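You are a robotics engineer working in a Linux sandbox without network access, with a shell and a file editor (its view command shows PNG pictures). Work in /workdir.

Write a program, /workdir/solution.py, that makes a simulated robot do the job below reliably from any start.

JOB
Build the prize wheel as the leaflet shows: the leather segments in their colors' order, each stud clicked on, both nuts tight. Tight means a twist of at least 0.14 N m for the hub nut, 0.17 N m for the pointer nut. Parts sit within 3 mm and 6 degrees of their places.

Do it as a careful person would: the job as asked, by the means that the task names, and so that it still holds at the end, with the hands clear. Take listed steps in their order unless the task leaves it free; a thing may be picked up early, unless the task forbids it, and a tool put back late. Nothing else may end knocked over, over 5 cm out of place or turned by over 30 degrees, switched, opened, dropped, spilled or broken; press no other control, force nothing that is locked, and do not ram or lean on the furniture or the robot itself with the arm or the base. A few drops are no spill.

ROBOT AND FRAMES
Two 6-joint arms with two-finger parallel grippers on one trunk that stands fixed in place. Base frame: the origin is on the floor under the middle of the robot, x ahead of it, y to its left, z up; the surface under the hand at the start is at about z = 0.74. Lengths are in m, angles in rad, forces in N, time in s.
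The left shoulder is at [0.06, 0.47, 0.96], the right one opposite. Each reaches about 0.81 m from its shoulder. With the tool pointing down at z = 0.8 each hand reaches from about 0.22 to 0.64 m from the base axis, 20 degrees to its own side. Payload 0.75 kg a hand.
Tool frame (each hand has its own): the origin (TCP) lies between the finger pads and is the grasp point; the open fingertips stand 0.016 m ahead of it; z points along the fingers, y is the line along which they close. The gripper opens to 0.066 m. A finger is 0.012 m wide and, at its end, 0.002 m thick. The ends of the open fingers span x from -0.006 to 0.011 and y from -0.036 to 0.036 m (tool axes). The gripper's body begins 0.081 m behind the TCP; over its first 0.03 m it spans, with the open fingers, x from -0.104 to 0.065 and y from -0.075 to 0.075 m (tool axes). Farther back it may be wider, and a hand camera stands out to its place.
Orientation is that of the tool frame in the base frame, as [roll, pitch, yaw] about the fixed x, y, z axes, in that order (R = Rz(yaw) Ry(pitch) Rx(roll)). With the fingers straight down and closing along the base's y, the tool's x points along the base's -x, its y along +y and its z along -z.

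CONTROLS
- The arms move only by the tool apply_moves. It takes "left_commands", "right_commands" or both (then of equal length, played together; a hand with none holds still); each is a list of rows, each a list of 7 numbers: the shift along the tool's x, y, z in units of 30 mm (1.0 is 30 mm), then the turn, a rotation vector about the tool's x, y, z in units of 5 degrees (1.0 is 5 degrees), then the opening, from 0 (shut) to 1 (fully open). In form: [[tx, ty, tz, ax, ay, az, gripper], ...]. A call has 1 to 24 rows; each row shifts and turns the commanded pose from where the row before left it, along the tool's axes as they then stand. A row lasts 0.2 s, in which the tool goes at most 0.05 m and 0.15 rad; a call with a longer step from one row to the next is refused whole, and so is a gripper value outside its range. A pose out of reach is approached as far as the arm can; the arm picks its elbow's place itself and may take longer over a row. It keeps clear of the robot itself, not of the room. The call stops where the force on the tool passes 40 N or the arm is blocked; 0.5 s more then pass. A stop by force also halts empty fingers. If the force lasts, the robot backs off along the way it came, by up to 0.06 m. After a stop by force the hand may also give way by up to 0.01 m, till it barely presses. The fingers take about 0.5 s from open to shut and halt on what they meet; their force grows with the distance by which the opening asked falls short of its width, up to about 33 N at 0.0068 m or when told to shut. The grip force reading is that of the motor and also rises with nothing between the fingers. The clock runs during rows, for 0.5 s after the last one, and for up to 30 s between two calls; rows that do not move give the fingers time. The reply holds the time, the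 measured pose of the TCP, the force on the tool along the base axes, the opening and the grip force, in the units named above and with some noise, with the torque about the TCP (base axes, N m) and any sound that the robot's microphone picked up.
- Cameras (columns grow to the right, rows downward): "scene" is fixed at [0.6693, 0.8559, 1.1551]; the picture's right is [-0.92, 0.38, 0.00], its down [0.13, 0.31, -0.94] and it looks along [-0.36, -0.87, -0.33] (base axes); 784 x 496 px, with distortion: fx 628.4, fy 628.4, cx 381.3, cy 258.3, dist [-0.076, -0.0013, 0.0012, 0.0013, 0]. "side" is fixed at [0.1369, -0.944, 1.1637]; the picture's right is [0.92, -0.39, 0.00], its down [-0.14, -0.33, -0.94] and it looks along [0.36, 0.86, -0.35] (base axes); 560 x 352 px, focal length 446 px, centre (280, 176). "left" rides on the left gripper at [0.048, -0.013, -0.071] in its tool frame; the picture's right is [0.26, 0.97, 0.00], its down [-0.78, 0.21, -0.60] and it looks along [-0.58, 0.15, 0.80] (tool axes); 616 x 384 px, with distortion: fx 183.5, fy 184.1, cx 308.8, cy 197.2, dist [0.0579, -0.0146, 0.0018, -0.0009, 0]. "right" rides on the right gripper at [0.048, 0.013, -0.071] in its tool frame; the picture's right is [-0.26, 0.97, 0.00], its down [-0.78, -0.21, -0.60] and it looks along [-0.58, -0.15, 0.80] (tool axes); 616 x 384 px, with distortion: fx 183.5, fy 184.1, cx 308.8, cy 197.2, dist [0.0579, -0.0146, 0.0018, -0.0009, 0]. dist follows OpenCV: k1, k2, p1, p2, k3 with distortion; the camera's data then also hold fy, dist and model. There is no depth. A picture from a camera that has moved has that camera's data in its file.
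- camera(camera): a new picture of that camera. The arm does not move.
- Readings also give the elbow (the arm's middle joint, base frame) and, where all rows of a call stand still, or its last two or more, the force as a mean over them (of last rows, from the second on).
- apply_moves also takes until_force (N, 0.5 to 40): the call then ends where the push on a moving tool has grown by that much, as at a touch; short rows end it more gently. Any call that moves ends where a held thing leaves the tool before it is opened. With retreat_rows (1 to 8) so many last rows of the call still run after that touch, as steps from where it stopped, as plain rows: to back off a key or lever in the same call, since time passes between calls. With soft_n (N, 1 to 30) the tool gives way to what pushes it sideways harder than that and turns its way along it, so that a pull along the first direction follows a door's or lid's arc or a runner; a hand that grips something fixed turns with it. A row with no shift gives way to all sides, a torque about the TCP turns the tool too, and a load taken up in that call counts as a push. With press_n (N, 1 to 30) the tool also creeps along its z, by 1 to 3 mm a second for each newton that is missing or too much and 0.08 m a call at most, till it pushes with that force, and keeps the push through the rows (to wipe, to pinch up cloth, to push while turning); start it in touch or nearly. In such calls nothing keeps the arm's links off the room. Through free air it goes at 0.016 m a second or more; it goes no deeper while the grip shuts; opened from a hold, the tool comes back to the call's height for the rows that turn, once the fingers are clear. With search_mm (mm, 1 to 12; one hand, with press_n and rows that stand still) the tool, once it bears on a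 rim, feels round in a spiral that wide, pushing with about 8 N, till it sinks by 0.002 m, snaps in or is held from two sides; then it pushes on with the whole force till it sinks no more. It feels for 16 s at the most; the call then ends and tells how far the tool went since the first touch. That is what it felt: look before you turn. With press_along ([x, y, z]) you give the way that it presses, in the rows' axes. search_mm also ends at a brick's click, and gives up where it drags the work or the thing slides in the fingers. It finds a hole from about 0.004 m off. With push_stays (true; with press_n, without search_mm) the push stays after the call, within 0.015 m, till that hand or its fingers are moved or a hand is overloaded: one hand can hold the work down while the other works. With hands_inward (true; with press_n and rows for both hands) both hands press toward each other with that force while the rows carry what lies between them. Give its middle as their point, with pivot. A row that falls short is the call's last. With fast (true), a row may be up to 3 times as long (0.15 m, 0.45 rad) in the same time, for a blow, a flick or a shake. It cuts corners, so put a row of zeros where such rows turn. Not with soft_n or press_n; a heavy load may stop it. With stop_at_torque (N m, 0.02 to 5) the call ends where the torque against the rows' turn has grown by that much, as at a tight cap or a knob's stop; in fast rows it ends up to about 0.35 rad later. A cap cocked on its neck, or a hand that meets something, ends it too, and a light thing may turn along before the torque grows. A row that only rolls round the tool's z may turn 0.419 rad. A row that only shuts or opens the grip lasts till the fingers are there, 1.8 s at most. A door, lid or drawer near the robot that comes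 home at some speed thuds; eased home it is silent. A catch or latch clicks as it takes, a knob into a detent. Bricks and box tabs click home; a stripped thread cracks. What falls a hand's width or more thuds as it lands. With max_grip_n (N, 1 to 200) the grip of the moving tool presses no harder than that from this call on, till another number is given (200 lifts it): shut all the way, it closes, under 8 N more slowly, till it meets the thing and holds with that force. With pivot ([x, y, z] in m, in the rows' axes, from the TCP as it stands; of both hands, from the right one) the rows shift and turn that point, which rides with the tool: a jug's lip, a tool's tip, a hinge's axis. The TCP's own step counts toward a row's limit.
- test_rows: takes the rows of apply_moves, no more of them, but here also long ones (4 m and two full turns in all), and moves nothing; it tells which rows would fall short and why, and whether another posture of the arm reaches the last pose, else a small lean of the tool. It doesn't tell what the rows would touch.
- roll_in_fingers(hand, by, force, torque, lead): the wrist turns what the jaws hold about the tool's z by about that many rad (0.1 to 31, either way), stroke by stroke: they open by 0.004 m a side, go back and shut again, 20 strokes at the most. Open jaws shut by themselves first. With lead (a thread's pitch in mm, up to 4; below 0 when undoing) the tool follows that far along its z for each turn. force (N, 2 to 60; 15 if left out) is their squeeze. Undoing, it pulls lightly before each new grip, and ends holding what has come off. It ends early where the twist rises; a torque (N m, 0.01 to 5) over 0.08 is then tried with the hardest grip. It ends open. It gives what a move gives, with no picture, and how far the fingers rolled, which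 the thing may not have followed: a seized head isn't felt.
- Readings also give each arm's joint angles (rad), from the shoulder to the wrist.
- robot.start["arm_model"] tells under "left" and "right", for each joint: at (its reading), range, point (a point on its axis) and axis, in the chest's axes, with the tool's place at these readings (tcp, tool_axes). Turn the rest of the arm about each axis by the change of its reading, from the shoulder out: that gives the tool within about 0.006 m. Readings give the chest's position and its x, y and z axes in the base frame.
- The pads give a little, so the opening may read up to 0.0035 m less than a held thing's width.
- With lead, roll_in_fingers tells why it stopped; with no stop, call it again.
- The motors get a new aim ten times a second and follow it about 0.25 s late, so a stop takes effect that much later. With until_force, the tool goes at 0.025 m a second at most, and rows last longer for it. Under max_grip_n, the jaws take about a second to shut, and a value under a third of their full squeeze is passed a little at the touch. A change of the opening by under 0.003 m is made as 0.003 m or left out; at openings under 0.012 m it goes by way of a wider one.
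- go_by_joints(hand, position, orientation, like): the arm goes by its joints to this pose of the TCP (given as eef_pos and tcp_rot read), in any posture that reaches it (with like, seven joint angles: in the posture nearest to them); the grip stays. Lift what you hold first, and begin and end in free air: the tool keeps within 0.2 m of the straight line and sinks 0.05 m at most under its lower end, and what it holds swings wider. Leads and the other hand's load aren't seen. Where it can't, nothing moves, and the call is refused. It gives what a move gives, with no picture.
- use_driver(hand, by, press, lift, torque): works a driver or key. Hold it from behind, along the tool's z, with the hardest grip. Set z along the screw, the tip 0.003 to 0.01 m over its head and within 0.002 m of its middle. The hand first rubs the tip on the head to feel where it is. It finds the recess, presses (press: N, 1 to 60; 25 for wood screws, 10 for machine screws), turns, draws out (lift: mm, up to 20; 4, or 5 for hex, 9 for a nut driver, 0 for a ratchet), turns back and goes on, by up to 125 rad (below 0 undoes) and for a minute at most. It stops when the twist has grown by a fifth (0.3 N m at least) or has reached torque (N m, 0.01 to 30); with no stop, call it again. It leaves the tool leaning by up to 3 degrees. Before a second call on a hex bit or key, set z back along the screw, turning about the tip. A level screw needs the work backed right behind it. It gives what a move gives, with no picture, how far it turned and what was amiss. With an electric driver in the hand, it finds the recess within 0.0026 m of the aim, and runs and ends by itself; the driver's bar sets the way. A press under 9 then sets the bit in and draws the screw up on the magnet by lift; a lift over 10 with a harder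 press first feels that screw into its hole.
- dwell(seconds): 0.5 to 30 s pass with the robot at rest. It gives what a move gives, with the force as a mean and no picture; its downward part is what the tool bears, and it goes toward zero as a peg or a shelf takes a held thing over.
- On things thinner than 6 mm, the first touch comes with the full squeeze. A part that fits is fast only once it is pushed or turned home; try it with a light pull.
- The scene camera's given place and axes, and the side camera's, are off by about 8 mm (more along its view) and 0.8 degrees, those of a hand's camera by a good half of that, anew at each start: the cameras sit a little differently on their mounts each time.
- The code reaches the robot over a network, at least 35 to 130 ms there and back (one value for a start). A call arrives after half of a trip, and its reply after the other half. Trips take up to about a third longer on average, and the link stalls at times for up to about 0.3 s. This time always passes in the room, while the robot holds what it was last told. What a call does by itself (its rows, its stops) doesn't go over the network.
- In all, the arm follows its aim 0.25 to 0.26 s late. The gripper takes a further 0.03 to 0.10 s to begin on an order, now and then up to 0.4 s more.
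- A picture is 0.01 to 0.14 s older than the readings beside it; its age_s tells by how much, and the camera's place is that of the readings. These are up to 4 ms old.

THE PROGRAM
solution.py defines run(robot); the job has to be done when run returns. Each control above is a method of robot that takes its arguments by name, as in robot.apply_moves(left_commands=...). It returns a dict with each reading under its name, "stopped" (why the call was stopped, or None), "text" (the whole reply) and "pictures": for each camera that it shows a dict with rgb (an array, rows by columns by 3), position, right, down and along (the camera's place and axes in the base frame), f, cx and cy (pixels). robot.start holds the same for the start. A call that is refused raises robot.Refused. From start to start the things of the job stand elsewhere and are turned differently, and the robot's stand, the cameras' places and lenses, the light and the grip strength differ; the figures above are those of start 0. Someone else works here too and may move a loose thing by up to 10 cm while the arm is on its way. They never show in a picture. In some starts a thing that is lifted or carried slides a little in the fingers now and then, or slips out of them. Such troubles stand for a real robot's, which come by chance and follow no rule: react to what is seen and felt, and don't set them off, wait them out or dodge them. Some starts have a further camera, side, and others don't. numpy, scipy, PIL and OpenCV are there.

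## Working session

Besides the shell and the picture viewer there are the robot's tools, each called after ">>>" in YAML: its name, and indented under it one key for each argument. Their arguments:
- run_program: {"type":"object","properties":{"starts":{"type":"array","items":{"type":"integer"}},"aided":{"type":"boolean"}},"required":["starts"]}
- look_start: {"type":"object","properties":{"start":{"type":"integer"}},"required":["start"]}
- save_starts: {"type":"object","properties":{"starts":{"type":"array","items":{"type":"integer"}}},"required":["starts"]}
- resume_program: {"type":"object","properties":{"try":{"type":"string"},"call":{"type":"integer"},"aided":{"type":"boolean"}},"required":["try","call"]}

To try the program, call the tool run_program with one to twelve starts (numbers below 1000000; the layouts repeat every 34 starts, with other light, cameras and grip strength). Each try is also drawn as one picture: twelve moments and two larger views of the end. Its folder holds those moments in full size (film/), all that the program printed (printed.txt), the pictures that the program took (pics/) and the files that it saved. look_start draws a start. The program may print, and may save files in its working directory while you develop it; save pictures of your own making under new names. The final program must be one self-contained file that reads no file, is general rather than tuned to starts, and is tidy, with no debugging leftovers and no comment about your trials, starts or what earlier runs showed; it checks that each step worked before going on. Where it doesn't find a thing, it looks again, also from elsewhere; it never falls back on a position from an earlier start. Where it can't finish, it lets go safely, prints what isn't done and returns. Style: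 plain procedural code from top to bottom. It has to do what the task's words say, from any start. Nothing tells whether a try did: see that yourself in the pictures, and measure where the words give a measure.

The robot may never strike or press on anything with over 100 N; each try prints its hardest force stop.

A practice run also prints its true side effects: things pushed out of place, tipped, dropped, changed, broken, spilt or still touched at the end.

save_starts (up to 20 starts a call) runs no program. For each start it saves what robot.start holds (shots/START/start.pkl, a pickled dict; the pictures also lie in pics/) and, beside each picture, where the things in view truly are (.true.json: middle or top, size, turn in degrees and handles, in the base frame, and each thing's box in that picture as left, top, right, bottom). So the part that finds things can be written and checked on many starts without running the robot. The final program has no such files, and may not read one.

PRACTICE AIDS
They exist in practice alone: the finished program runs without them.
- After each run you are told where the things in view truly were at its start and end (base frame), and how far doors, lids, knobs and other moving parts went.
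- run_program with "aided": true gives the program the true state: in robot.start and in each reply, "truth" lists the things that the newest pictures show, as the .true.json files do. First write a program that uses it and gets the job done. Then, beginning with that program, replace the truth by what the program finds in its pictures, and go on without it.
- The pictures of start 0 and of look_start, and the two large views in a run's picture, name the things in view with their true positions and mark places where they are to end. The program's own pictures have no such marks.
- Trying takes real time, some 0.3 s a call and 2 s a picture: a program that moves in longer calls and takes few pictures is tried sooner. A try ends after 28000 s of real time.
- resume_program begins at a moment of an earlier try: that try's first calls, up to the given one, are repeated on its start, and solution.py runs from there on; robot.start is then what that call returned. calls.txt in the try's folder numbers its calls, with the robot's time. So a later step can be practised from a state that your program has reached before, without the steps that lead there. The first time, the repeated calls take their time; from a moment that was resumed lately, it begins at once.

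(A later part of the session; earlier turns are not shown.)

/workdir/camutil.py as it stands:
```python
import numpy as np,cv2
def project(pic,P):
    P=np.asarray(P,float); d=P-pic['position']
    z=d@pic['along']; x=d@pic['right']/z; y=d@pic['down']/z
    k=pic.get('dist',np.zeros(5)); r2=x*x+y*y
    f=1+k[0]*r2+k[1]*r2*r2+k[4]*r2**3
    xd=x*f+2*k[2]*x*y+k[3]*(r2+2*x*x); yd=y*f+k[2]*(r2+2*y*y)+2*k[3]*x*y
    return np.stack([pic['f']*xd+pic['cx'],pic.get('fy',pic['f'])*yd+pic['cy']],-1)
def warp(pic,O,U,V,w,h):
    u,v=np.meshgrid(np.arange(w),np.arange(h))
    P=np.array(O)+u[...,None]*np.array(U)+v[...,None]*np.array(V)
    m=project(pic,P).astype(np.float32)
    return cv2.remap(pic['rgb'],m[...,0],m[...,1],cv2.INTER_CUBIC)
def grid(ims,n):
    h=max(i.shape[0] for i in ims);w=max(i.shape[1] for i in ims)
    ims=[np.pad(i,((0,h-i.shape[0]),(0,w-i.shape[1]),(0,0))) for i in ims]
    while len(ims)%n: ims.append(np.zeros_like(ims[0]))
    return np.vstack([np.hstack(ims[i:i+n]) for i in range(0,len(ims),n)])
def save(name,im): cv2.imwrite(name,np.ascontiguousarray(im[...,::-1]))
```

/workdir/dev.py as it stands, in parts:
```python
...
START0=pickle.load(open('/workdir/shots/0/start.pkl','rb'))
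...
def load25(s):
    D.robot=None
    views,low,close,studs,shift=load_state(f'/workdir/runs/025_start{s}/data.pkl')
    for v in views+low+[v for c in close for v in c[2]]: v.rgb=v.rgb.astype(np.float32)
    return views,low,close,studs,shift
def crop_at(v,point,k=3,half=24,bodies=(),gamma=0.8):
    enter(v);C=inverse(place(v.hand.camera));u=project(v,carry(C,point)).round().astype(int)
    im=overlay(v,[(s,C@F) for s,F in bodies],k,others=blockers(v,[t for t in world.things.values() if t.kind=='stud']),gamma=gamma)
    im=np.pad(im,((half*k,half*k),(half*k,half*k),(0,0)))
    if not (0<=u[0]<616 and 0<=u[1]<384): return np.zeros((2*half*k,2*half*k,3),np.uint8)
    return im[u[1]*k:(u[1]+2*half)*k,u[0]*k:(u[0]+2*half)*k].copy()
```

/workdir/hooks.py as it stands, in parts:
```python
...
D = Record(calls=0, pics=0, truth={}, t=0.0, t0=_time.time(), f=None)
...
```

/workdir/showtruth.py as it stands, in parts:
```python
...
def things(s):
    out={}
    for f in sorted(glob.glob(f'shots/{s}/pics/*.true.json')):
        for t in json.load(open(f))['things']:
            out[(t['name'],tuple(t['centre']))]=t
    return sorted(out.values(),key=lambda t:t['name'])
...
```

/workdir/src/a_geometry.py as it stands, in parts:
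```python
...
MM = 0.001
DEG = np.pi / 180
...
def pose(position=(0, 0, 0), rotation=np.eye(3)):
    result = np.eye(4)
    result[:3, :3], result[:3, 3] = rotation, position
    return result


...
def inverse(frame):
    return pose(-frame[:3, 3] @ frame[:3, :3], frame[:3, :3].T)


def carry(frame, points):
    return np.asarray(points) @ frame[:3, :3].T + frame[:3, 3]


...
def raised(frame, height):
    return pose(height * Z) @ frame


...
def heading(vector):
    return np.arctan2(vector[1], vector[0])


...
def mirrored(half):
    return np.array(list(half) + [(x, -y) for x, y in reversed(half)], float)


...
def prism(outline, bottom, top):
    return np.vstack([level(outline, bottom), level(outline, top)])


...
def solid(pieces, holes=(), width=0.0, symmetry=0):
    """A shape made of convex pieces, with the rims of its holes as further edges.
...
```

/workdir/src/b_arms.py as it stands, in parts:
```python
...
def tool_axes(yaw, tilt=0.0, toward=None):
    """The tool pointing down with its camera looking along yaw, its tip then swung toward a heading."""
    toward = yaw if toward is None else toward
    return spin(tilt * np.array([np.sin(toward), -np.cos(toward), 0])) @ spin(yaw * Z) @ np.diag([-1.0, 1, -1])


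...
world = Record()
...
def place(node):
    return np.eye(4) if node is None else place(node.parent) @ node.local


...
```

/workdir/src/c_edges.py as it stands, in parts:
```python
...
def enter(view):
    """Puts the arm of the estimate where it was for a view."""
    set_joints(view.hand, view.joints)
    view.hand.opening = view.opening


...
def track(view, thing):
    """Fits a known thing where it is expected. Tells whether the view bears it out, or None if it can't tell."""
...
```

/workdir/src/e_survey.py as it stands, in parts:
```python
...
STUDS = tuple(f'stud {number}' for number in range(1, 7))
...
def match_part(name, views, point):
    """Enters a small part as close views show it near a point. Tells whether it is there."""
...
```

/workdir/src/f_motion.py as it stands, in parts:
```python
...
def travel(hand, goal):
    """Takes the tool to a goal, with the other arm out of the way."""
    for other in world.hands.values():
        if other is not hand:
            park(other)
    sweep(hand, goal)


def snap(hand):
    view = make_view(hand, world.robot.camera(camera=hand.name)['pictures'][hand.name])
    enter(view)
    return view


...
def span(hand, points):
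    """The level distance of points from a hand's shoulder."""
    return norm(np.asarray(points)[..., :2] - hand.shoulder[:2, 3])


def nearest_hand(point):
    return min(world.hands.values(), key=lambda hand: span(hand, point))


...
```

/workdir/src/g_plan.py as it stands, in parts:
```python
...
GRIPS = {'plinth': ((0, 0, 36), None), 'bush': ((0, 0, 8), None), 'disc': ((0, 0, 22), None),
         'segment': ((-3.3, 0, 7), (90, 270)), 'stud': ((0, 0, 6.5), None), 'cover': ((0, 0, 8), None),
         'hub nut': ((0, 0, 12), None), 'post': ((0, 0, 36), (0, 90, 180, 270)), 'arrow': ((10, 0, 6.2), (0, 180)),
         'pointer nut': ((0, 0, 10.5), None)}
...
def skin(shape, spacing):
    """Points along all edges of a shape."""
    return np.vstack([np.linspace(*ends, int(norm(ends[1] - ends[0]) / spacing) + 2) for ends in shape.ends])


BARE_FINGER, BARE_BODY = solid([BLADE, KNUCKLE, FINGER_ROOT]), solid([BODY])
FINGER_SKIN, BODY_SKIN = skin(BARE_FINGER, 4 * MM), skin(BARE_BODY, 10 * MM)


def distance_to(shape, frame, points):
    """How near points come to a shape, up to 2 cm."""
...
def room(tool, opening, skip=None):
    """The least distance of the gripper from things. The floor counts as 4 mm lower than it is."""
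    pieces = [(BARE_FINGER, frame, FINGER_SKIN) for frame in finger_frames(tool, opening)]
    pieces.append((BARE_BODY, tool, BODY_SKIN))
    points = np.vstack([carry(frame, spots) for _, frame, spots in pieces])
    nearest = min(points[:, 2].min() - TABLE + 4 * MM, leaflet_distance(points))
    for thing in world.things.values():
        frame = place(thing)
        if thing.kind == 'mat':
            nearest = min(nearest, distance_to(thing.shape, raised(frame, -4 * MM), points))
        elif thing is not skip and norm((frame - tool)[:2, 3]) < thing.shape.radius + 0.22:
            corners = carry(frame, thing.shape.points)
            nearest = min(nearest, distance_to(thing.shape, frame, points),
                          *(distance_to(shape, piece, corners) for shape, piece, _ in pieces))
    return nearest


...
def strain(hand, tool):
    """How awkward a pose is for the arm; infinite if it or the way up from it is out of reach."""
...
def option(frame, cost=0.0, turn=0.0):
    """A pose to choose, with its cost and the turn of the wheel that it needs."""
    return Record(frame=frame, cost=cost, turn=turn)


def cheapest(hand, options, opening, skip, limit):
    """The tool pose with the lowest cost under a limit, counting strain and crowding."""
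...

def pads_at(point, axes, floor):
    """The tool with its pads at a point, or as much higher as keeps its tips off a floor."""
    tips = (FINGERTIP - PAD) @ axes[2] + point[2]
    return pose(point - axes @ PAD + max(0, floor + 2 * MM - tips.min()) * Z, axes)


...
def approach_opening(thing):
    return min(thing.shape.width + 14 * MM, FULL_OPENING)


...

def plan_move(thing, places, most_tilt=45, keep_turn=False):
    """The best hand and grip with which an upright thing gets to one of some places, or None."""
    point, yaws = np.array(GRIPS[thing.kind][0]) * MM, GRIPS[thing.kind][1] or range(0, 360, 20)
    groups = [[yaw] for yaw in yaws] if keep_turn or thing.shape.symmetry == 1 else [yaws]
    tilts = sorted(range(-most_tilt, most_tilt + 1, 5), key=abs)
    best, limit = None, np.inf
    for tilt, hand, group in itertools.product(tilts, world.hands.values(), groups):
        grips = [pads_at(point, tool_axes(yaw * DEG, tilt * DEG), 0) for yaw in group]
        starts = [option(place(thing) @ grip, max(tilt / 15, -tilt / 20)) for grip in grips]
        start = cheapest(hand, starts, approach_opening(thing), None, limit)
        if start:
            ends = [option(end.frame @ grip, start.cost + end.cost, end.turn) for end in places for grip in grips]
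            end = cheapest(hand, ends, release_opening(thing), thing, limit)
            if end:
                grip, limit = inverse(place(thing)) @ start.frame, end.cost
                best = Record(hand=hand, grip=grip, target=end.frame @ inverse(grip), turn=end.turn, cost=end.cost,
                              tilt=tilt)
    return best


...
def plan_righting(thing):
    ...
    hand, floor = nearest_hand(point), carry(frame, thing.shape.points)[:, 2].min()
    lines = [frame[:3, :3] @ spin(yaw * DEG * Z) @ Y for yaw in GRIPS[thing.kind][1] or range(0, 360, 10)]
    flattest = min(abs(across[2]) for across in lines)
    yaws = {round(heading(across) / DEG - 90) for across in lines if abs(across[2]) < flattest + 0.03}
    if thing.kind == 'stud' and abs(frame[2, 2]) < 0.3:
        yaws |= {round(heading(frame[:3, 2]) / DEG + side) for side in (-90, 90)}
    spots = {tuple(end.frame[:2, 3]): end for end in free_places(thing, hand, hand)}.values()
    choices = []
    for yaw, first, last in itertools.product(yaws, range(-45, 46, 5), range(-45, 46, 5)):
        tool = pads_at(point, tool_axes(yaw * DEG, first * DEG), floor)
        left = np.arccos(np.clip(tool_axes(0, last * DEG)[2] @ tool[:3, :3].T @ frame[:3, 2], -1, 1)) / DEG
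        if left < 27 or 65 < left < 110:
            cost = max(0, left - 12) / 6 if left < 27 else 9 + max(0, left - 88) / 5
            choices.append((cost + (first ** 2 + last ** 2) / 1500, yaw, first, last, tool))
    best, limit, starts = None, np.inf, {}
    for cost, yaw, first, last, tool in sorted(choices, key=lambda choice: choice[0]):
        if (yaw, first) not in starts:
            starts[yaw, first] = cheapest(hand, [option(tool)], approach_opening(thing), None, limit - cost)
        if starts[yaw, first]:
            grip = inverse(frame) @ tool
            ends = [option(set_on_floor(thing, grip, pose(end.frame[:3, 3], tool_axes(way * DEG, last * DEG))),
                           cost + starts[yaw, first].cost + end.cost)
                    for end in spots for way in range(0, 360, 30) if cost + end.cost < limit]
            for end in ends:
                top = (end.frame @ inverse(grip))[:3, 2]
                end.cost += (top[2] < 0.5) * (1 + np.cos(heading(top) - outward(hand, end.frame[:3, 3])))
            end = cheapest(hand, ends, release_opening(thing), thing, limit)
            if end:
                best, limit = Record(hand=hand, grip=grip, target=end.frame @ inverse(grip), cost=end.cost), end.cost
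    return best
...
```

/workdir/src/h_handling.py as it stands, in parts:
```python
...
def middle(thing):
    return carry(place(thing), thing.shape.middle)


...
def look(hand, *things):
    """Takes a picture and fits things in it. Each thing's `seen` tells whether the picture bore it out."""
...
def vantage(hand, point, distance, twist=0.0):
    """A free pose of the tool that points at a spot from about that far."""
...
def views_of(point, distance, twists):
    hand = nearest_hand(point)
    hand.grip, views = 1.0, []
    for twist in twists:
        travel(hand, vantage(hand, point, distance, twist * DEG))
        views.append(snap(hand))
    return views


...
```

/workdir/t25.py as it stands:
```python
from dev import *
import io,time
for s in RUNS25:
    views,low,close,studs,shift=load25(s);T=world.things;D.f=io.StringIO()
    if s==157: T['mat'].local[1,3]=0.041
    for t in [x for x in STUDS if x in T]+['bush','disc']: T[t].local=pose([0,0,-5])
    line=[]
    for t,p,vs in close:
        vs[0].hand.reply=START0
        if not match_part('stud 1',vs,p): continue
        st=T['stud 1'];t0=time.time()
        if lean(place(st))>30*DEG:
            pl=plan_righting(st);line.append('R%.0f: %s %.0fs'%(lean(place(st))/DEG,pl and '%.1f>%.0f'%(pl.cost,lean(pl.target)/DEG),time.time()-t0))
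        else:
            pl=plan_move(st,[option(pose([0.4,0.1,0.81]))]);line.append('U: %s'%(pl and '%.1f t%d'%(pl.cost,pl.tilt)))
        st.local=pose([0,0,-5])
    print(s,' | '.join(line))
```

```bash
cd /workdir; cat src/d_tiny.py src/e_survey.py dev.py
```

```text
# ---------------------------------------------------------------- finding small shiny parts by their outline

# The radius and the height (mm) of the circle that each of them shows from above.
CIRCLES = {'pointer nut': (12.2, 13.5), 'stud': (7.8, 7.5)}
ALL_STANCES = [spin(yaw * Z) @ spin(tilt * DEG * Y) for tilt in (0, 30, 60, 90, 110, 130, 155, 180)
               for yaw in np.linspace(0, 2 * np.pi, max(1, round(18 * np.sin(tilt * DEG))), endpoint=False)]


def edge_field(rgb):
    """A complex number for each pixel: near one in size at a clear edge, with twice the edge's angle."""
    tones = np.log(rgb.clip(0) + 16)
    slopes = (cv2.Sobel(tones, cv2.CV_32F, 1, 0) + 1j * cv2.Sobel(tones, cv2.CV_32F, 0, 1)) / 8
    return np.square(slopes).sum(2) / (np.square(abs(slopes)).sum(2) + 0.027 ** 2)


def round_spots(views, kind, skip):
    """The places at which the views, seen from above, agree on a circle like that of a part; the best first."""
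    radius, height = CIRCLES[kind]
    corner = np.array([0.2, -0.7])
    grid = np.dstack(np.meshgrid(corner[0] + np.arange(580) * MM, corner[1] + np.arange(1400) * MM, [0], indexing='ij'))
    floors = np.where(on_mat(grid, -1 * MM), MAT, TABLE)
    steps = np.arange(-int(radius) - 4, int(radius) + 5)
    offsets = np.add.outer(1j * steps, steps)
    ring = np.exp(-0.5 * np.square((abs(offsets) - radius) / 1.1))
    kernel = ring / ring.sum() * np.exp(2j * np.angle(offsets))
    totals, weights = np.zeros((2, *floors.shape), np.float32)
    for view in views:
        enter(view)
        camera = place(view.hand.camera)
        free, reach = open_pixels(view, blockers(view, [*skip, world.things['mat']]), 5), camera[2, 3] - MAT
        first, last = ((camera[:2, 3] + np.array([[-reach], [reach]]) - corner) / MM).clip(0).astype(int)
        window = np.s_[first[0]:last[0], first[1]:last[1]]
        for floor in np.unique(floors[window]):
            points = grid[window] + (floor + height * MM) * Z
            seen = carry(inverse(camera), points)
            pixels = project(view, seen).astype(np.float32)
            shown = cv2.remap(free, pixels, None, cv2.INTER_NEAREST) * (seen[..., 2] > 0.02)
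            field = edge_field(cv2.remap(view.rgb, pixels, None, cv2.INTER_CUBIC)) * shown
            fit = cv2.filter2D(field.real, -1, kernel.real) + cv2.filter2D(field.imag, -1, kernel.imag)
            weight = shown * (floors[window] == floor) * (1 - (norm((points - camera[:3, 3])[..., :2]) / reach) ** 2)
            totals[window] += weight.clip(0) * cv2.dilate(fit, disk(3))
            weights[window] += weight.clip(0)
    for hand in world.hands.values():
        recall(hand)
    merit = totals / (weights + 0.4) * in_work_area(grid)
    peaks = (merit == cv2.dilate(merit, disk(2 * int(radius) + 5))) & (merit > 0.2)
    log('spots', kind, np.sort(merit[peaks])[::-1][:8].round(2))
    return list((grid[peaks] + (floors[peaks, None] + height * MM) * Z)[np.argsort(-merit[peaks])])


def match_stance(views, shape, point, skip):
    """The pose in which a part near a point best explains some close views, and how well it does."""
    steps = np.arange(-10, 11) * MM
    shifts = np.dstack(np.meshgrid(steps, steps, [0]))
    floors = {floor_height(point + 0.015 * spin(k * Z)[:, 0]) for k in range(6)}
    frames = [raised(rested(shape, rotation, point), floor - floor_height(point))
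              for rotation in ALL_STANCES for floor in floors]
    totals = np.zeros((len(frames), *shifts.shape[:2]))
    for view in views:
        enter(view)
        to_camera, others = inverse(place(view.hand.camera)), blockers(view, skip)
        field, tones = edge_field(view.rgb) * view.inside, np.log(view.rgb.clip(0).mean(2) + 16)
        moves = project(view, carry(to_camera, point + shifts)) - project(view, carry(to_camera, point))
        girth = np.pi * shape.width * view.lens[0, 0] / carry(to_camera, point)[2] / 1.5

        def sample(image, pixels):
            cells = np.clip((pixels + moves[:, :, None]).round().astype(int), 0, np.array(image.shape[::-1]) - 1)
            return image[cells[..., 1], cells[..., 0]]

        for frame, total in zip(to_camera @ frames, totals):
            points, spans, _ = visible_edges(view, shape, frame, others)
            pixels, across, _ = edge_rows(view, frame, points, spans)
            merit = ((sample(field, pixels) * (across @ [1, -1j]) ** 2).real - 0.15).sum(2) / girth
            for rim in shape.holes:
                centre = carry(frame, rim.mean(0))
                facing = -centre @ frame[:3, 2] / norm(centre) * (1 if rim[0, 2] > 0 else -1)
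                hole, face = (sample(tones, project(view, centre + size * (carry(frame, rim) - centre)))
                              for size in (0.4, 1.7))
                darkness = np.percentile(face, 25, axis=2) - hole.mean(2)
                merit += np.clip(2 * facing - 0.5, 0, 1) * np.clip(0.6 * darkness - 0.18, -0.3, 0.18)
            total += cv2.dilate(merit, disk(3)) / len(views)
    totals += np.interp([lean(frame) / DEG for frame in frames], (0, 30, 60, 90), (0.12, -0.1, -0.1, 0))[:, None, None]
    D.match = totals, frames
    best = np.unravel_index(totals.argmax(), totals.shape)
    return pose(shifts[best[1:]]) @ frames[best[0]], totals[best]


SEGMENTS = ('blue', 'cream', 'red', 'green', 'black', 'yellow')
STUDS = tuple(f'stud {number}' for number in range(1, 7))
PARTS = {'plinth': ('plinth', 'slate'), 'disc': ('disc', 'brown'), **{name: ('segment', name) for name in SEGMENTS},
         'cover': ('cover', 'silver'), 'bush': ('bush', 'silver'), 'arrow': ('arrow', 'orange'),
         'post': ('post', 'brown'), 'hub nut': ('hub nut', 'black'), 'pointer nut': ('pointer nut', None),
         **{name: ('stud', None) for name in STUDS}}


def find_camera_mount(views):
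    """Learns how a camera sits on its gripper from the fingers in its pictures."""
    view = Record(**vars(views[0]))
    view.rgb = np.percentile([other.rgb for other in views], 75, axis=0).astype(np.float32)
    camera, sides = view.hand.camera, finger_frames(np.eye(4), view.opening)
    blades = solid([carry(side, BLADE * MM) / MM for side in sides])
    blades.sharp[:] = False
    for reaches in ((24, 18, 12, 9, 6, 4), (4, 3, 2, 1.5)):
        tool = inverse(camera.local)
        rows = relative_sway(view.hand.wobble, camera)
        roots = [(solid([KNUCKLE * [1.1, 1, 1], FINGER_ROOT]), tool @ side) for side in sides]
        if reaches[0] > 4:
            fit = Record(frame=tool)
        fit = fit_shape(view, blades, fit.frame, tool, rows @ world.covariance @ rows.T, roots, reaches)
    if fit.score > 0.6:
        correct(0.5 * fit.rows @ rows, 0.5 * (fit.misses - fit.rows @ gap(fit.frame, tool)))
    return fit.score


def find_mat(views):
    cell, seen = 4 * MM, np.zeros((250, 400), np.uint8)
    for view in views:
        enter(view)
        ground = spot(view, pixel_grid(view), MAT)[0]
        blue = cv2.erode(((colour_map(view) == 0) & view.inside).astype(np.uint8), disk(3)) > 0
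        near = norm(ground - place(view.hand.camera)[:3, 3]) < 0.45
        cells = ((ground[blue & near & in_work_area(ground), :2] + [0, 0.8]) / cell).astype(int)
        seen[cells[:, 0], cells[:, 1]] = 1
    seen = cv2.morphologyEx(cv2.morphologyEx(seen, cv2.MORPH_CLOSE, disk(3)), cv2.MORPH_OPEN, disk(5))
    if not seen.any():
        raise Trouble('the mat is not to be seen')
    corners = (cv2.boxPoints(cv2.minAreaRect(cv2.findNonZero(seen)))[:, ::-1] + 0.5) * cell - [0, 0.8]
    short = min(corners[1] - corners[0], corners[2] - corners[1], key=norm)
    mat = put_thing('mat', 'mat', pose([*corners.mean(0), TABLE], spin(wrap(heading(short), np.pi) * Z)),
                    np.diag(np.square([5 * MM, 5 * MM, 0.1 * MM, 1e-4, 1e-4, 0.01])))
    for view in views:
        enter(view)
        track(view, mat)


def find_part(name, views, tumbled=False, around=None):
    """Searches views for a part and enters it where it shows best. Tells whether it was found."""
    kind, colour = PARTS[name]
    skip = [world.things.get(name)]
    found = []
    for view in views:
        enter(view)
        best_of_patch = {fit.label: fit for fit in reversed(search(view, kind, colour, skip, tumbled, around))}
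        found += [fit for fit in best_of_patch.values() if fit.score > 0.6]
    groups = [sorted((fit for fit in found if norm(fit.point - first.point) < doubt_of_place(first)),
                     key=lambda fit: -fit.merit) for first in found]
    for hand in world.hands.values():
        recall(hand)
    group = max(groups, key=lambda fits: fits[0].merit + 0.1 * (fits[1].merit if fits[1:] else 0), default=None)
    if group is None or group[0].merit < 1.2:
        return False
    thing = put_thing(name, kind, group[0].rest, resting_doubt(SHAPES[kind], group[0].rest))
    for fit in group:
        if fit.merit > 1.2:
            enter(fit.view)
            absorb(fit.view, thing, fit)
            recall(fit.view.hand)
    return True


def match_part(name, views, point):
    """Enters a small part as close views show it near a point. Tells whether it is there."""
    kind = PARTS[name][0]
    frame, merit = match_stance(views, SHAPES[kind], point, [world.things.get(name)])
    log('match', name, '%.2f lean %.0f' % (merit, lean(frame) / DEG), ((carry(frame, SHAPES[kind].middle) - point) * 1e3).round(1))
    if merit > 0.42:
        thing = put_thing(name, kind, frame, resting_doubt(SHAPES[kind], frame, 2 * MM, 0.15))
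        for view in views:
            enter(view)
            log('  track', track(view, thing), '%.2f' % thing.score)
    recall(views[0].hand)
    return merit > 0.42


def doubt_of_place(fit):
    return 0.012 if 'mat' in world.things else 0.05


def study(views):
    """Works out the arms' errors, the mat and all parts from a round of pictures."""
    for hand in world.hands.values():
        own = [view for view in views if view.hand is hand]
        find_camera_mount(own)
        learn_cast(own)
    large = [name for name, (kind, _) in PARTS.items() if kind not in CIRCLES]
    for name in large:
        find_part(name, views)
    find_mat(views)
    for name in large:
        if find_part(name, views):
            world.things[name].sure = True
    for kind in CIRCLES:
        for name, point in zip([name for name in PARTS if PARTS[name][0] == kind], round_spots(views, kind, [])):
            frame = rested(SHAPES[kind], np.eye(3), point)
            put_thing(name, kind, frame, resting_doubt(SHAPES[kind], frame, 3 * MM))
import os,glob,pickle,sys
os.environ['OMP_NUM_THREADS']='1';os.environ['OPENBLAS_NUM_THREADS']='1'
exec(compile(''.join(open(f).read() for f in sorted(glob.glob('/workdir/src/*.py'))+['/workdir/hooks.py']),'core','exec'))
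cv2.setNumThreads(1)
from camutil import grid,save
np.set_printoptions(precision=3,suppress=True,linewidth=200)
START0=pickle.load(open('/workdir/shots/0/start.pkl','rb'))
def overlay(view,bodies,k=2,others=None,col=(0,255,0),im=None,gamma=1):
    if im is None: im=cv2.resize((255*(view.rgb.clip(0,255)/255)**gamma).astype(np.uint8),None,fx=k,fy=k,interpolation=cv2.INTER_CUBIC)
    for i,(shape,frame) in enumerate(bodies):
        p,_,_=visible_edges(view,shape,frame,bodies[:i]+bodies[i+1:] if others is None else others)
        for u in project(view,carry(frame,p)):
            a=np.round((u+0.5)*k-0.5).astype(int)
            if 0<=a[1]<im.shape[0] and 0<=a[0]<im.shape[1]: im[a[1],a[0]]=col
    return im
def logview(l):
    h=world.hands[l['cam']];h.opening=l['r'][l['cam']+'_grip_width'];return make_view(h,l['pic'])
def truth_err(T,quiet=False):
    out=[]
    for t in T:
        w=t['name'].split();n=w[0] if 'segment' in w else w[-1]
        c=[x for k,x in world.things.items() if k.split()[0]==n]
        if not c: out.append(n+':MISSING');continue
        th=min(c,key=lambda x:norm(carry(place(x),x.shape.middle)-t['centre']));F=place(th);e=(carry(F,th.shape.middle)-t['centre'])*1e3
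        out.append('%s(%.0f %.0f %.0f%s)'%(n,*e,' t%.0f/%d'%(lean(F)/DEG,t['tilt']) if t['tilt'] or lean(F)>2*DEG else ''))
    return ' '.join(out)
def scene(view,k=1,**kw):
    enter(view);b=blockers(view);return overlay(view,b,k,**kw)
RUNS25=[137,139,140,141,146,148,153,157,159,162,166,167]
def load25(s):
    D.robot=None
    views,low,close,studs,shift=load_state(f'/workdir/runs/025_start{s}/data.pkl')
    for v in views+low+[v for c in close for v in c[2]]: v.rgb=v.rgb.astype(np.float32)
    return views,low,close,studs,shift
def crop_at(v,point,k=3,half=24,bodies=(),gamma=0.8):
    enter(v);C=inverse(place(v.hand.camera));u=project(v,carry(C,point)).round().astype(int)
    im=overlay(v,[(s,C@F) for s,F in bodies],k,others=blockers(v,[t for t in world.things.values() if t.kind=='stud']),gamma=gamma)
    im=np.pad(im,((half*k,half*k),(half*k,half*k),(0,0)))
    if not (0<=u[0]<616 and 0<=u[1]<384): return np.zeros((2*half*k,2*half*k,3),np.uint8)
    return im[u[1]*k:(u[1]+2*half)*k,u[0]*k:(u[0]+2*half)*k].copy()
```

```bash
cd /workdir; python3 - <<'E'
import re
p='src/g_plan.py';s=open(p).read()
s=s.replace("""FINGER_SKIN, BODY_SKIN = skin(BARE_FINGER, 4 * MM), skin(BARE_BODY, 10 * MM)
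""","""FINGER_SKIN, BODY_SKIN = skin(BARE_FINGER, 4 * MM), skin(BARE_BODY, 10 * MM)
MAT_CORE = solid([prism(mirrored([(163, 418), (-163, 418)]), 0, 8)])
""")
s=s.replace('''"""The least distance of the gripper from things. The floor counts as 4 mm lower than it is."""''','''"""The least distance of the gripper from things. Table and mat, which may be touched, count as smaller."""''')
s=s.replace("distance_to(thing.shape, raised(frame, -4 * MM), points))","distance_to(MAT_CORE, frame, points))")
s=s.replace('''def pads_at(point, axes, floor):
    """The tool with its pads at a point, or as much higher as keeps its tips off a floor."""
    tips''','''def pads_at(point, axes, floor, aside=0.0):
    """The tool with its pads at or beside a point, or as much higher as keeps its tips off a floor."""
    point = point + aside * axes[:, 0]
    tips''')
s=s.replace('''def plan_move(thing, places, most_tilt=45, keep_turn=False):
    """The best hand and grip with which an upright thing gets to one of some places, or None."""
    point, yaws = np.array(GRIPS[thing.kind][0]) * MM, GRIPS[thing.kind][1] or range(0, 360, 20)
''','''def leeway(thing):
    """How far off its middle a part may be gripped, to keep clear of what is next to it."""
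    return (0, -2 * MM, 2 * MM) if thing.kind == 'stud' else (0,)


def plan_move(thing, places, most_tilt=45, keep_turn=False):
    """The best hand and grip with which an upright thing gets to one of some places, or None."""
    along_mat = heading((inverse(place(thing)) @ place(world.things['mat']))[:3, 0]) / DEG
    point, yaws = np.array(GRIPS[thing.kind][0]) * MM, GRIPS[thing.kind][1] or along_mat + np.arange(0, 360, 18)
''')
s=s.replace('''    for tilt, hand, group in itertools.product(tilts, world.hands.values(), groups):
        grips = [pads_at(point, tool_axes(yaw * DEG, tilt * DEG), 0) for yaw in group]
        starts = [option(place(thing) @ grip, max(tilt / 15, -tilt / 20)) for grip in grips]
''','''    for tilt, hand, group, aside in itertools.product(tilts, world.hands.values(), groups, leeway(thing)):
        grips = [pads_at(point, tool_axes(yaw * DEG, tilt * DEG), 0, aside) for yaw in group]
        starts = [option(place(thing) @ grip, max(tilt / 15, -tilt / 20) + 0.5 * bool(aside)) for grip in grips]
''')
s=s.replace('''    for yaw, first, last in itertools.product(yaws, range(-45, 46, 5), range(-45, 46, 5)):
        tool = pads_at(point, tool_axes(yaw * DEG, first * DEG), floor)
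''','''    for yaw, aside, first, last in itertools.product(yaws, leeway(thing), range(-45, 46, 5), range(-45, 46, 5)):
        tool = pads_at(point, tool_axes(yaw * DEG, first * DEG), floor, aside)
''')
s=s.replace("choices.append((cost + (first ** 2 + last ** 2) / 1500, yaw, first, last, tool))","choices.append((cost + (first ** 2 + last ** 2) / 1500 + 0.5 * bool(aside), (yaw, aside, first), last, tool))")
s=s.replace('''    for cost, yaw, first, last, tool in sorted(choices, key=lambda choice: choice[0]):
        if (yaw, first) not in starts:
            starts[yaw, first] = cheapest(hand, [option(tool)], approach_opening(thing), None, limit - cost)
        if starts[yaw, first]:
''','''    for cost, key, last, tool in sorted(choices, key=lambda choice: choice[0]):
        if key not in starts:
            starts[key] = cheapest(hand, [option(tool)], approach_opening(thing), None, limit - cost)
        if starts[key]:
''')
s=s.replace("cost + starts[yaw, first].cost + end.cost)","cost + starts[key].cost + end.cost)")
open(p,'w').write(s)
E
time python3 t25.py
```

```text
137 R90: 5.7>25 0s | U: 0.4 t0 | U: 0.0 t0
139 R90: 6.6>25 1s | U: 1.2 t-5 | U: 0.0 t0
140 R90: 4.5>20 1s | U: 2.9 t-15 | U: 2.9 t-15
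141 U: 0.6 t0 | R90: 4.2>20 0s | U: 0.0 t0
146 R90: 3.5>15 1s | U: None | U: 2.3 t10
148 R90: 3.2>10 1s | U: 0.1 t0 | U: 0.5 t0
153 R129: 10.3>84 0s | U: 0.0 t0 | U: 0.0 t0
157 R93: 6.6>23 0s | U: 1.1 t0 | R157: 11.5>87 1s
159 R180: 14.5>95 8s | U: 0.0 t0 | U: 0.0 t0
162 R90: 3.2>10 1s | R91: 4.6>11 1s | U: 0.0 t0
166 U: None | R90: 3.6>15 1s | R93: 4.1>13 1s
167 R90: 3.8>15 1s | U: 3.8 t25
real	1m37.967s
user	1m37.017s
sys	0m0.577s
```

```bash
cd /workdir; cat > t26.py <<'E'
from dev import *
import io,time
for s,k in ((146,1),(166,0),(167,1),(140,1),(140,2)):
    views,low,close,studs,shift=load25(s);T=world.things;D.f=io.StringIO()
    for t in [x for x in STUDS if x in T]+['bush','disc']: T[t].local=pose([0,0,-5])
    t,p,vs=close[k]
    vs[0].hand.reply=START0
    match_part('stud 1',vs,p);st=T['stud 1']
    print(s,middle(st),'mat-local',carry(inverse(place(T['mat'])),middle(st))*1e3, [ '%.3f'%span(h,middle(st)) for h in world.hands.values()])
    print('  near',[(n,int(1e3*distance_to(t.shape,place(t),middle(st)[None]))) for n,t in T.items() if distance_to(t.shape,place(t),middle(st)[None])<0.02])
    h=nearest_hand(middle(st));am=heading(place(T['mat'])[:3,0])
    for tilt in (-30,-15,0,15,30):
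        print('  ',tilt,' '.join('%5.1f/%4.1f'%(max(room(pads_at(carry(place(st),[0,0,.0065]),tool_axes(am+y*DEG,tilt*DEG),0,a),approach_opening(st)) for a in leeway(st))*1e3,strain(h,pads_at(carry(place(st),[0,0,.0065]),tool_axes(am+y*DEG,tilt*DEG),0))) for y in range(0,360,30)))
E
python3 t26.py
```

```text
146 [0.31  0.194 0.749] mat-local [-168.027  252.705    9.247] ['0.372', '0.709']
  near [('mat', 3), ('stud 1', -7)]
   -30  -0.7/ 0.1  -3.4/ 0.2  -3.6/ 0.5  -3.6/ inf  -3.6/ inf  -3.4/ inf  -0.4/ 0.9  -3.4/ 0.4  -3.6/ 0.2  -3.6/ 0.1 -21.6/ 0.0 -23.0/ 0.0
   -15   0.6/ 0.1  -2.6/ 0.2  -3.7/ 0.3  -3.7/ 0.5  -3.7/ inf  -3.7/ 0.6   0.5/ 0.4  -3.7/ 0.3  -3.7/ 0.1  -3.7/ 0.0  -3.7/ 0.0  -2.6/ 0.0
   0   1.1/ 0.1  -2.7/ 0.2  -2.7/ 0.4  -2.7/ 0.6  -2.7/ inf  -2.7/ inf   0.9/ 0.5  -2.7/ 0.3  -2.7/ 0.1  -2.7/ 0.0  -2.7/ 0.0  -2.7/ 0.0
   15   0.9/ 0.4  -3.6/ 0.5  -3.8/ 0.6  -3.8/ 0.7  -3.8/ inf  -2.8/ inf   0.4/ 0.7  -2.8/ 0.5  -3.8/ 0.4  -3.8/ 0.3  -3.8/ 0.0  -3.6/ 0.1
   30   0.2/ 1.3  -3.2/ 0.9  -3.2/ 0.8  -3.2/ inf  -3.2/ inf  -3.0/ inf  -0.4/ 0.8  -3.0/ 0.7  -3.2/ 0.9  -3.2/ inf  -3.2/ inf  -3.2/ inf
166 [0.303 0.319 0.749] mat-local [-168.64   378.467    8.694] ['0.286', '0.826']
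  near [('mat', 3), ('stud 1', -7)]
   -30  -0.1/ 0.0  -3.5/ 0.1  -3.5/ 0.3  -3.5/ 0.9  -3.5/ inf  -3.2/ inf   0.2/ inf  -3.2/ 0.8  -3.5/ 0.3  -3.5/ 0.1  -3.5/ 0.0  -3.5/ 0.0
   -15   0.0/ 0.0  -3.1/ 0.1  -3.7/ 0.2  -3.7/ 0.4  -3.7/ inf  -3.2/ inf   1.0/ inf  -3.2/ 0.4  -3.7/ 0.2  -3.7/ 0.1  -3.7/ 0.0  -3.1/ 0.0
   0   1.5/ 0.0  -2.3/ 0.1  -2.3/ 0.3  -2.3/ 0.5  -2.3/ 0.7  -2.3/ inf   1.1/ 0.7  -2.3/ 0.4  -2.3/ 0.2  -2.3/ 0.1  -2.3/ 0.0  -2.3/ 0.0
   15   1.4/ inf  -3.1/ 0.6  -3.8/ 0.6  -3.9/ 0.7  -3.9/ inf  -3.4/ inf   0.2/ inf  -3.4/ 0.7  -3.9/ 0.6  -3.9/ 0.6  -3.8/ inf  -3.1/ inf
   30   0.8/ inf  -3.5/ 1.4  -3.5/ 0.9  -3.5/ 0.8  -3.5/ inf  -3.4/ inf   0.1/ inf  -3.4/ 0.8  -3.5/ 0.9  -3.5/ 1.5  -3.5/ inf  -3.5/ inf
167 [0.283 0.019 0.747] mat-local [-201.477   30.492    7.332] ['0.503', '0.538']
  near [('stud 1', -7)]
   -30   2.7/ inf   2.6/ 0.3   2.4/ 0.5   5.5/ 0.7   4.9/ inf   4.7/ 0.7   5.7/ 0.5   4.8/ 0.3   4.3/ inf   5.5/ inf   2.6/ inf   2.2/ inf
   -15   5.9/ 0.1   5.0/ 0.2   4.8/ 0.4   5.5/ 0.6   4.6/ inf   4.9/ 0.6   5.9/ 0.3   5.3/ 0.2   4.9/ 0.1   5.5/ 0.0   4.9/ 0.0   4.9/ 0.0
   0   6.4/ 0.1   5.2/ 0.3   5.2/ 0.5   5.5/ 0.7   4.7/ inf   5.1/ 0.6   6.4/ 0.4   4.9/ 0.2   4.9/ 0.1   5.5/ 0.0   4.7/ 0.0   5.0/ 0.0
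   15   5.7/ 0.3   5.1/ 0.4   4.6/ 0.6   5.5/ inf   4.9/ inf   5.0/ 0.7   5.7/ 0.5   5.0/ 0.3   5.0/ 0.2   5.5/ 0.1   5.0/ 0.0   4.7/ 0.1
   30   5.4/ 0.6   4.8/ 0.6   4.6/ inf   5.4/ inf   4.8/ inf   4.5/ inf   5.4/ 0.6   5.0/ 0.6   4.4/ 0.6   5.4/ 0.6   4.6/ inf   4.4/ 0.7
140 [0.344 0.355 0.76 ] mat-local [-138.021  414.354   20.359] ['0.306', '0.873']
  near [('mat', 8), ('stud 1', -7)]
   -30   5.2/ 0.0   5.2/ 0.1   5.2/ 0.2   5.2/ 0.5   5.2/ inf   5.2/ inf   5.2/ inf   5.2/ 0.9   5.2/ 0.4   5.2/ 0.2   5.2/ 0.1   5.2/ 0.0
   -15   5.3/ 0.0   5.3/ 0.1   5.3/ 0.2   5.3/ 0.3   5.3/ 0.5   5.3/ inf   5.3/ inf   5.3/ 0.4   5.3/ 0.2   5.3/ 0.1   5.3/ 0.0   5.3/ 0.0
   0   5.9/ 0.0   5.9/ 0.1   5.9/ 0.2   5.9/ 0.4   5.9/ 0.7   5.9/ inf   5.9/ 0.7   5.9/ 0.4   5.9/ 0.3   5.9/ 0.1   5.9/ 0.0   5.9/ 0.0
   15   5.2/ inf   5.2/ 0.5   5.2/ 0.6   5.2/ 0.7   5.2/ inf   5.2/ inf   5.2/ inf   5.2/ 0.6   5.2/ 0.5   5.2/ 0.4   5.2/ 0.3   5.2/ inf
   30   4.8/ inf   4.8/ 1.5   4.8/ 1.0   4.8/ 0.9   4.8/ inf   4.8/ inf   4.8/ inf   4.8/ 0.7   4.8/ 0.8   4.8/ 1.0   4.8/ inf   4.8/ inf
140 [0.32  0.041 0.759] mat-local [-162.784  100.024   18.991] ['0.502', '0.574']
  near [('mat', 6), ('stud 1', -7)]
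   -30  -1.9/ inf -11.4/ 0.3  -9.7/ 0.4   3.8/ 0.7   3.8/ inf   3.8/ 0.7   3.8/ 0.5   3.8/ 0.3   3.8/ 0.2   3.8/ inf  -2.2/ inf   0.6/ inf
   -15   4.0/ 0.1   4.0/ 0.2   4.0/ 0.4   4.0/ 0.6   4.0/ inf   4.0/ 0.6   4.0/ 0.4   4.0/ 0.2   4.0/ 0.1   4.0/ 0.0   4.0/ 0.0   4.0/ 0.0
   0   4.5/ 0.1   4.5/ 0.3   4.5/ 0.5   4.5/ 0.7   4.5/ inf   4.5/ 0.6   4.5/ 0.4   4.5/ 0.2   4.5/ 0.1   4.5/ 0.0   4.5/ 0.0   4.5/ 0.0
   15   3.8/ 0.3   3.8/ 0.4   3.8/ 0.6   3.8/ inf   3.8/ inf   3.8/ 0.7   3.8/ 0.5   3.8/ 0.3   3.8/ 0.2   3.8/ 0.1   3.8/ 0.0   3.8/ 0.1
   30   3.5/ 0.7   3.5/ 0.7   3.5/ 0.7   3.5/ inf   3.5/ inf   3.5/ inf  -1.9/ 0.6  -4.3/ 0.5  -4.3/ 0.5   3.5/ 0.5   3.5/ inf   3.5/ 0.6
```

```bash
cd /workdir; python3 - <<'E'
p='src/h_handling.py';s=open(p).read()
s=s.replace("""        travel(hand, vantage(hand, point, distance, twist * DEG))
        views.append(snap(hand))""","""        travel(hand, vantage(hand, point, distance, twist * DEG))
        views.append(look(hand, world.things['mat']))""")
open(p,'w').write(s)
s=open('t26.py').read()
s=s.replace("    match_part(","    for v in vs: enter(v); print(track(v,T['mat']),'%.2f'%T['mat'].score,end=' ')\n    match_part(").replace("(-30,-15,0,15,30)","(0,)").replace("(167,1),(140,1),(140,2)","(139,1),(157,0),(157,1),(167,2)")
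open('t26.py','w').write(s)
E
python3 t26.py
```

```text
None 0.81 False 0.47 True 0.57 146 [0.31  0.194 0.749] mat-local [-167.543  252.333    8.787] ['0.373', '0.709']
  near [('mat', 2), ('stud 1', -7)]
   0   0.5/ 0.1  -2.3/ 0.2  -2.3/ 0.4  -2.3/ 0.6  -2.3/ inf  -2.3/ inf   0.3/ 0.5  -2.3/ 0.3  -2.3/ 0.1  -2.3/ 0.0  -2.3/ 0.0  -2.3/ 0.0
True 0.61 True 0.61 None 0.61 166 [0.304 0.318 0.749] mat-local [-167.647  377.351    8.926] ['0.287', '0.825']
  near [('mat', 2), ('stud 1', -7)]
   0   0.6/ 0.0  -2.4/ 0.1  -2.4/ 0.3  -2.4/ 0.5  -2.4/ 0.7  -2.4/ inf   0.4/ 0.6  -2.4/ 0.4  -2.4/ 0.2  -2.4/ 0.1  -2.4/ 0.0  -2.4/ 0.0
True 0.59 True 0.71 True 0.96 139 [0.38  0.468 0.748] mat-local [-96.124 428.558   7.543] ['0.320', '0.991']
  near [('mat', 8), ('stud 1', -7)]
   0  -3.5/ 0.0  -3.5/ 0.0  -2.0/ 0.1   4.8/ 0.3  -2.0/ 0.5  -3.5/ 0.7  -3.5/ inf  -3.5/ 0.7  -1.4/ 0.4   4.0/ 0.2  -1.4/ 0.1  -3.5/ 0.0
None 0.32 True 0.57 False 0.35 157 [0.301 0.256 0.746] mat-local [-172.106  186.271    6.17 ] ['0.322', '0.765']
  near [('mat', 7), ('stud 1', -7)]
   0   2.3/ 0.1  -3.1/ 0.2  -3.3/ 0.3  -3.3/ 0.6  -3.3/ inf  -3.3/ inf   2.6/ 0.5  -3.3/ 0.3  -3.3/ 0.2  -3.3/ 0.1  -3.3/ 0.0  -3.1/ 0.0
False 0.40 False 0.21 None 0.21 157 [ 0.     0.    -4.992] mat-local [ -473.854   -69.433 -5732.037] ['0.474', '0.474']
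  near [('disc', 0), ('bush', -7), ('stud 1', -7), ('stud 2', -7), ('stud 3', -7), ('stud 4', -7), ('stud 5', -7), ('stud 6', -7)]
   0 -734.0/ inf -734.0/ inf -734.0/ inf -734.0/ inf -734.0/ inf -734.0/ inf -734.0/ inf -734.0/ inf -734.0/ inf -734.0/ inf -734.0/ inf -734.0/ inf
True 0.86 True 0.80 None 0.80 167 [ 0.312 -0.093  0.747] mat-local [-171.987  -82.103    6.81 ] ['0.617', '0.454']
  near [('mat', 6), ('stud 1', -7)]
   0   3.3/ 0.1  -3.0/ 0.0  -4.0/ 0.0  -4.0/ 0.0  -4.0/ 0.1  -3.6/ 0.3   3.3/ 0.5  -3.6/ 0.7  -4.0/ inf  -4.0/ 0.6  -4.0/ 0.4  -3.0/ 0.2
```

```bash
cd /workdir; cat > t27.py <<'E'
from dev import *
import io,time
ims=[]
for s,k in ((146,1),(166,0),(157,0)):
    views,low,close,studs,shift=load25(s);T=world.things;D.f=io.StringIO()
    for t in [x for x in STUDS if x in T]+['bush','disc']: T[t].local=pose([0,0,-5])
    t,p,vs=close[k]
    vs[0].hand.reply=START0
    for v in vs: enter(v); track(v,T['mat'])
    match_part('stud 1',vs,p);st=T['stud 1'];print(t['centre'],t['tilt'],t['foot_top_z'],middle(st),place(T['mat'])[:3,3])
    for v in vs: ims.append(crop_at(v,middle(st),4,45,[(st.shape,place(st)),(T['mat'].shape,place(T['mat']))]))
save(grid(ims,3),'v/a.png') if 0 else cv2.imwrite('v/a.png',np.vstack([np.hstack(ims[i:i+3]) for i in (0,3,6)])[...,::-1])
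E
python3 t27.py
```

```text
[0.307, 0.191, 0.747] 0 [0.74, 0.755] [0.31  0.194 0.749] [ 0.481 -0.057  0.74 ]
[0.306, 0.317, 0.747] 0 [0.74, 0.755] [0.304 0.318 0.749] [ 0.474 -0.058  0.74 ]
[0.307, 0.257, 0.747] 90 [0.739, 0.756] [0.301 0.256 0.746] [0.473 0.07  0.74 ]
```

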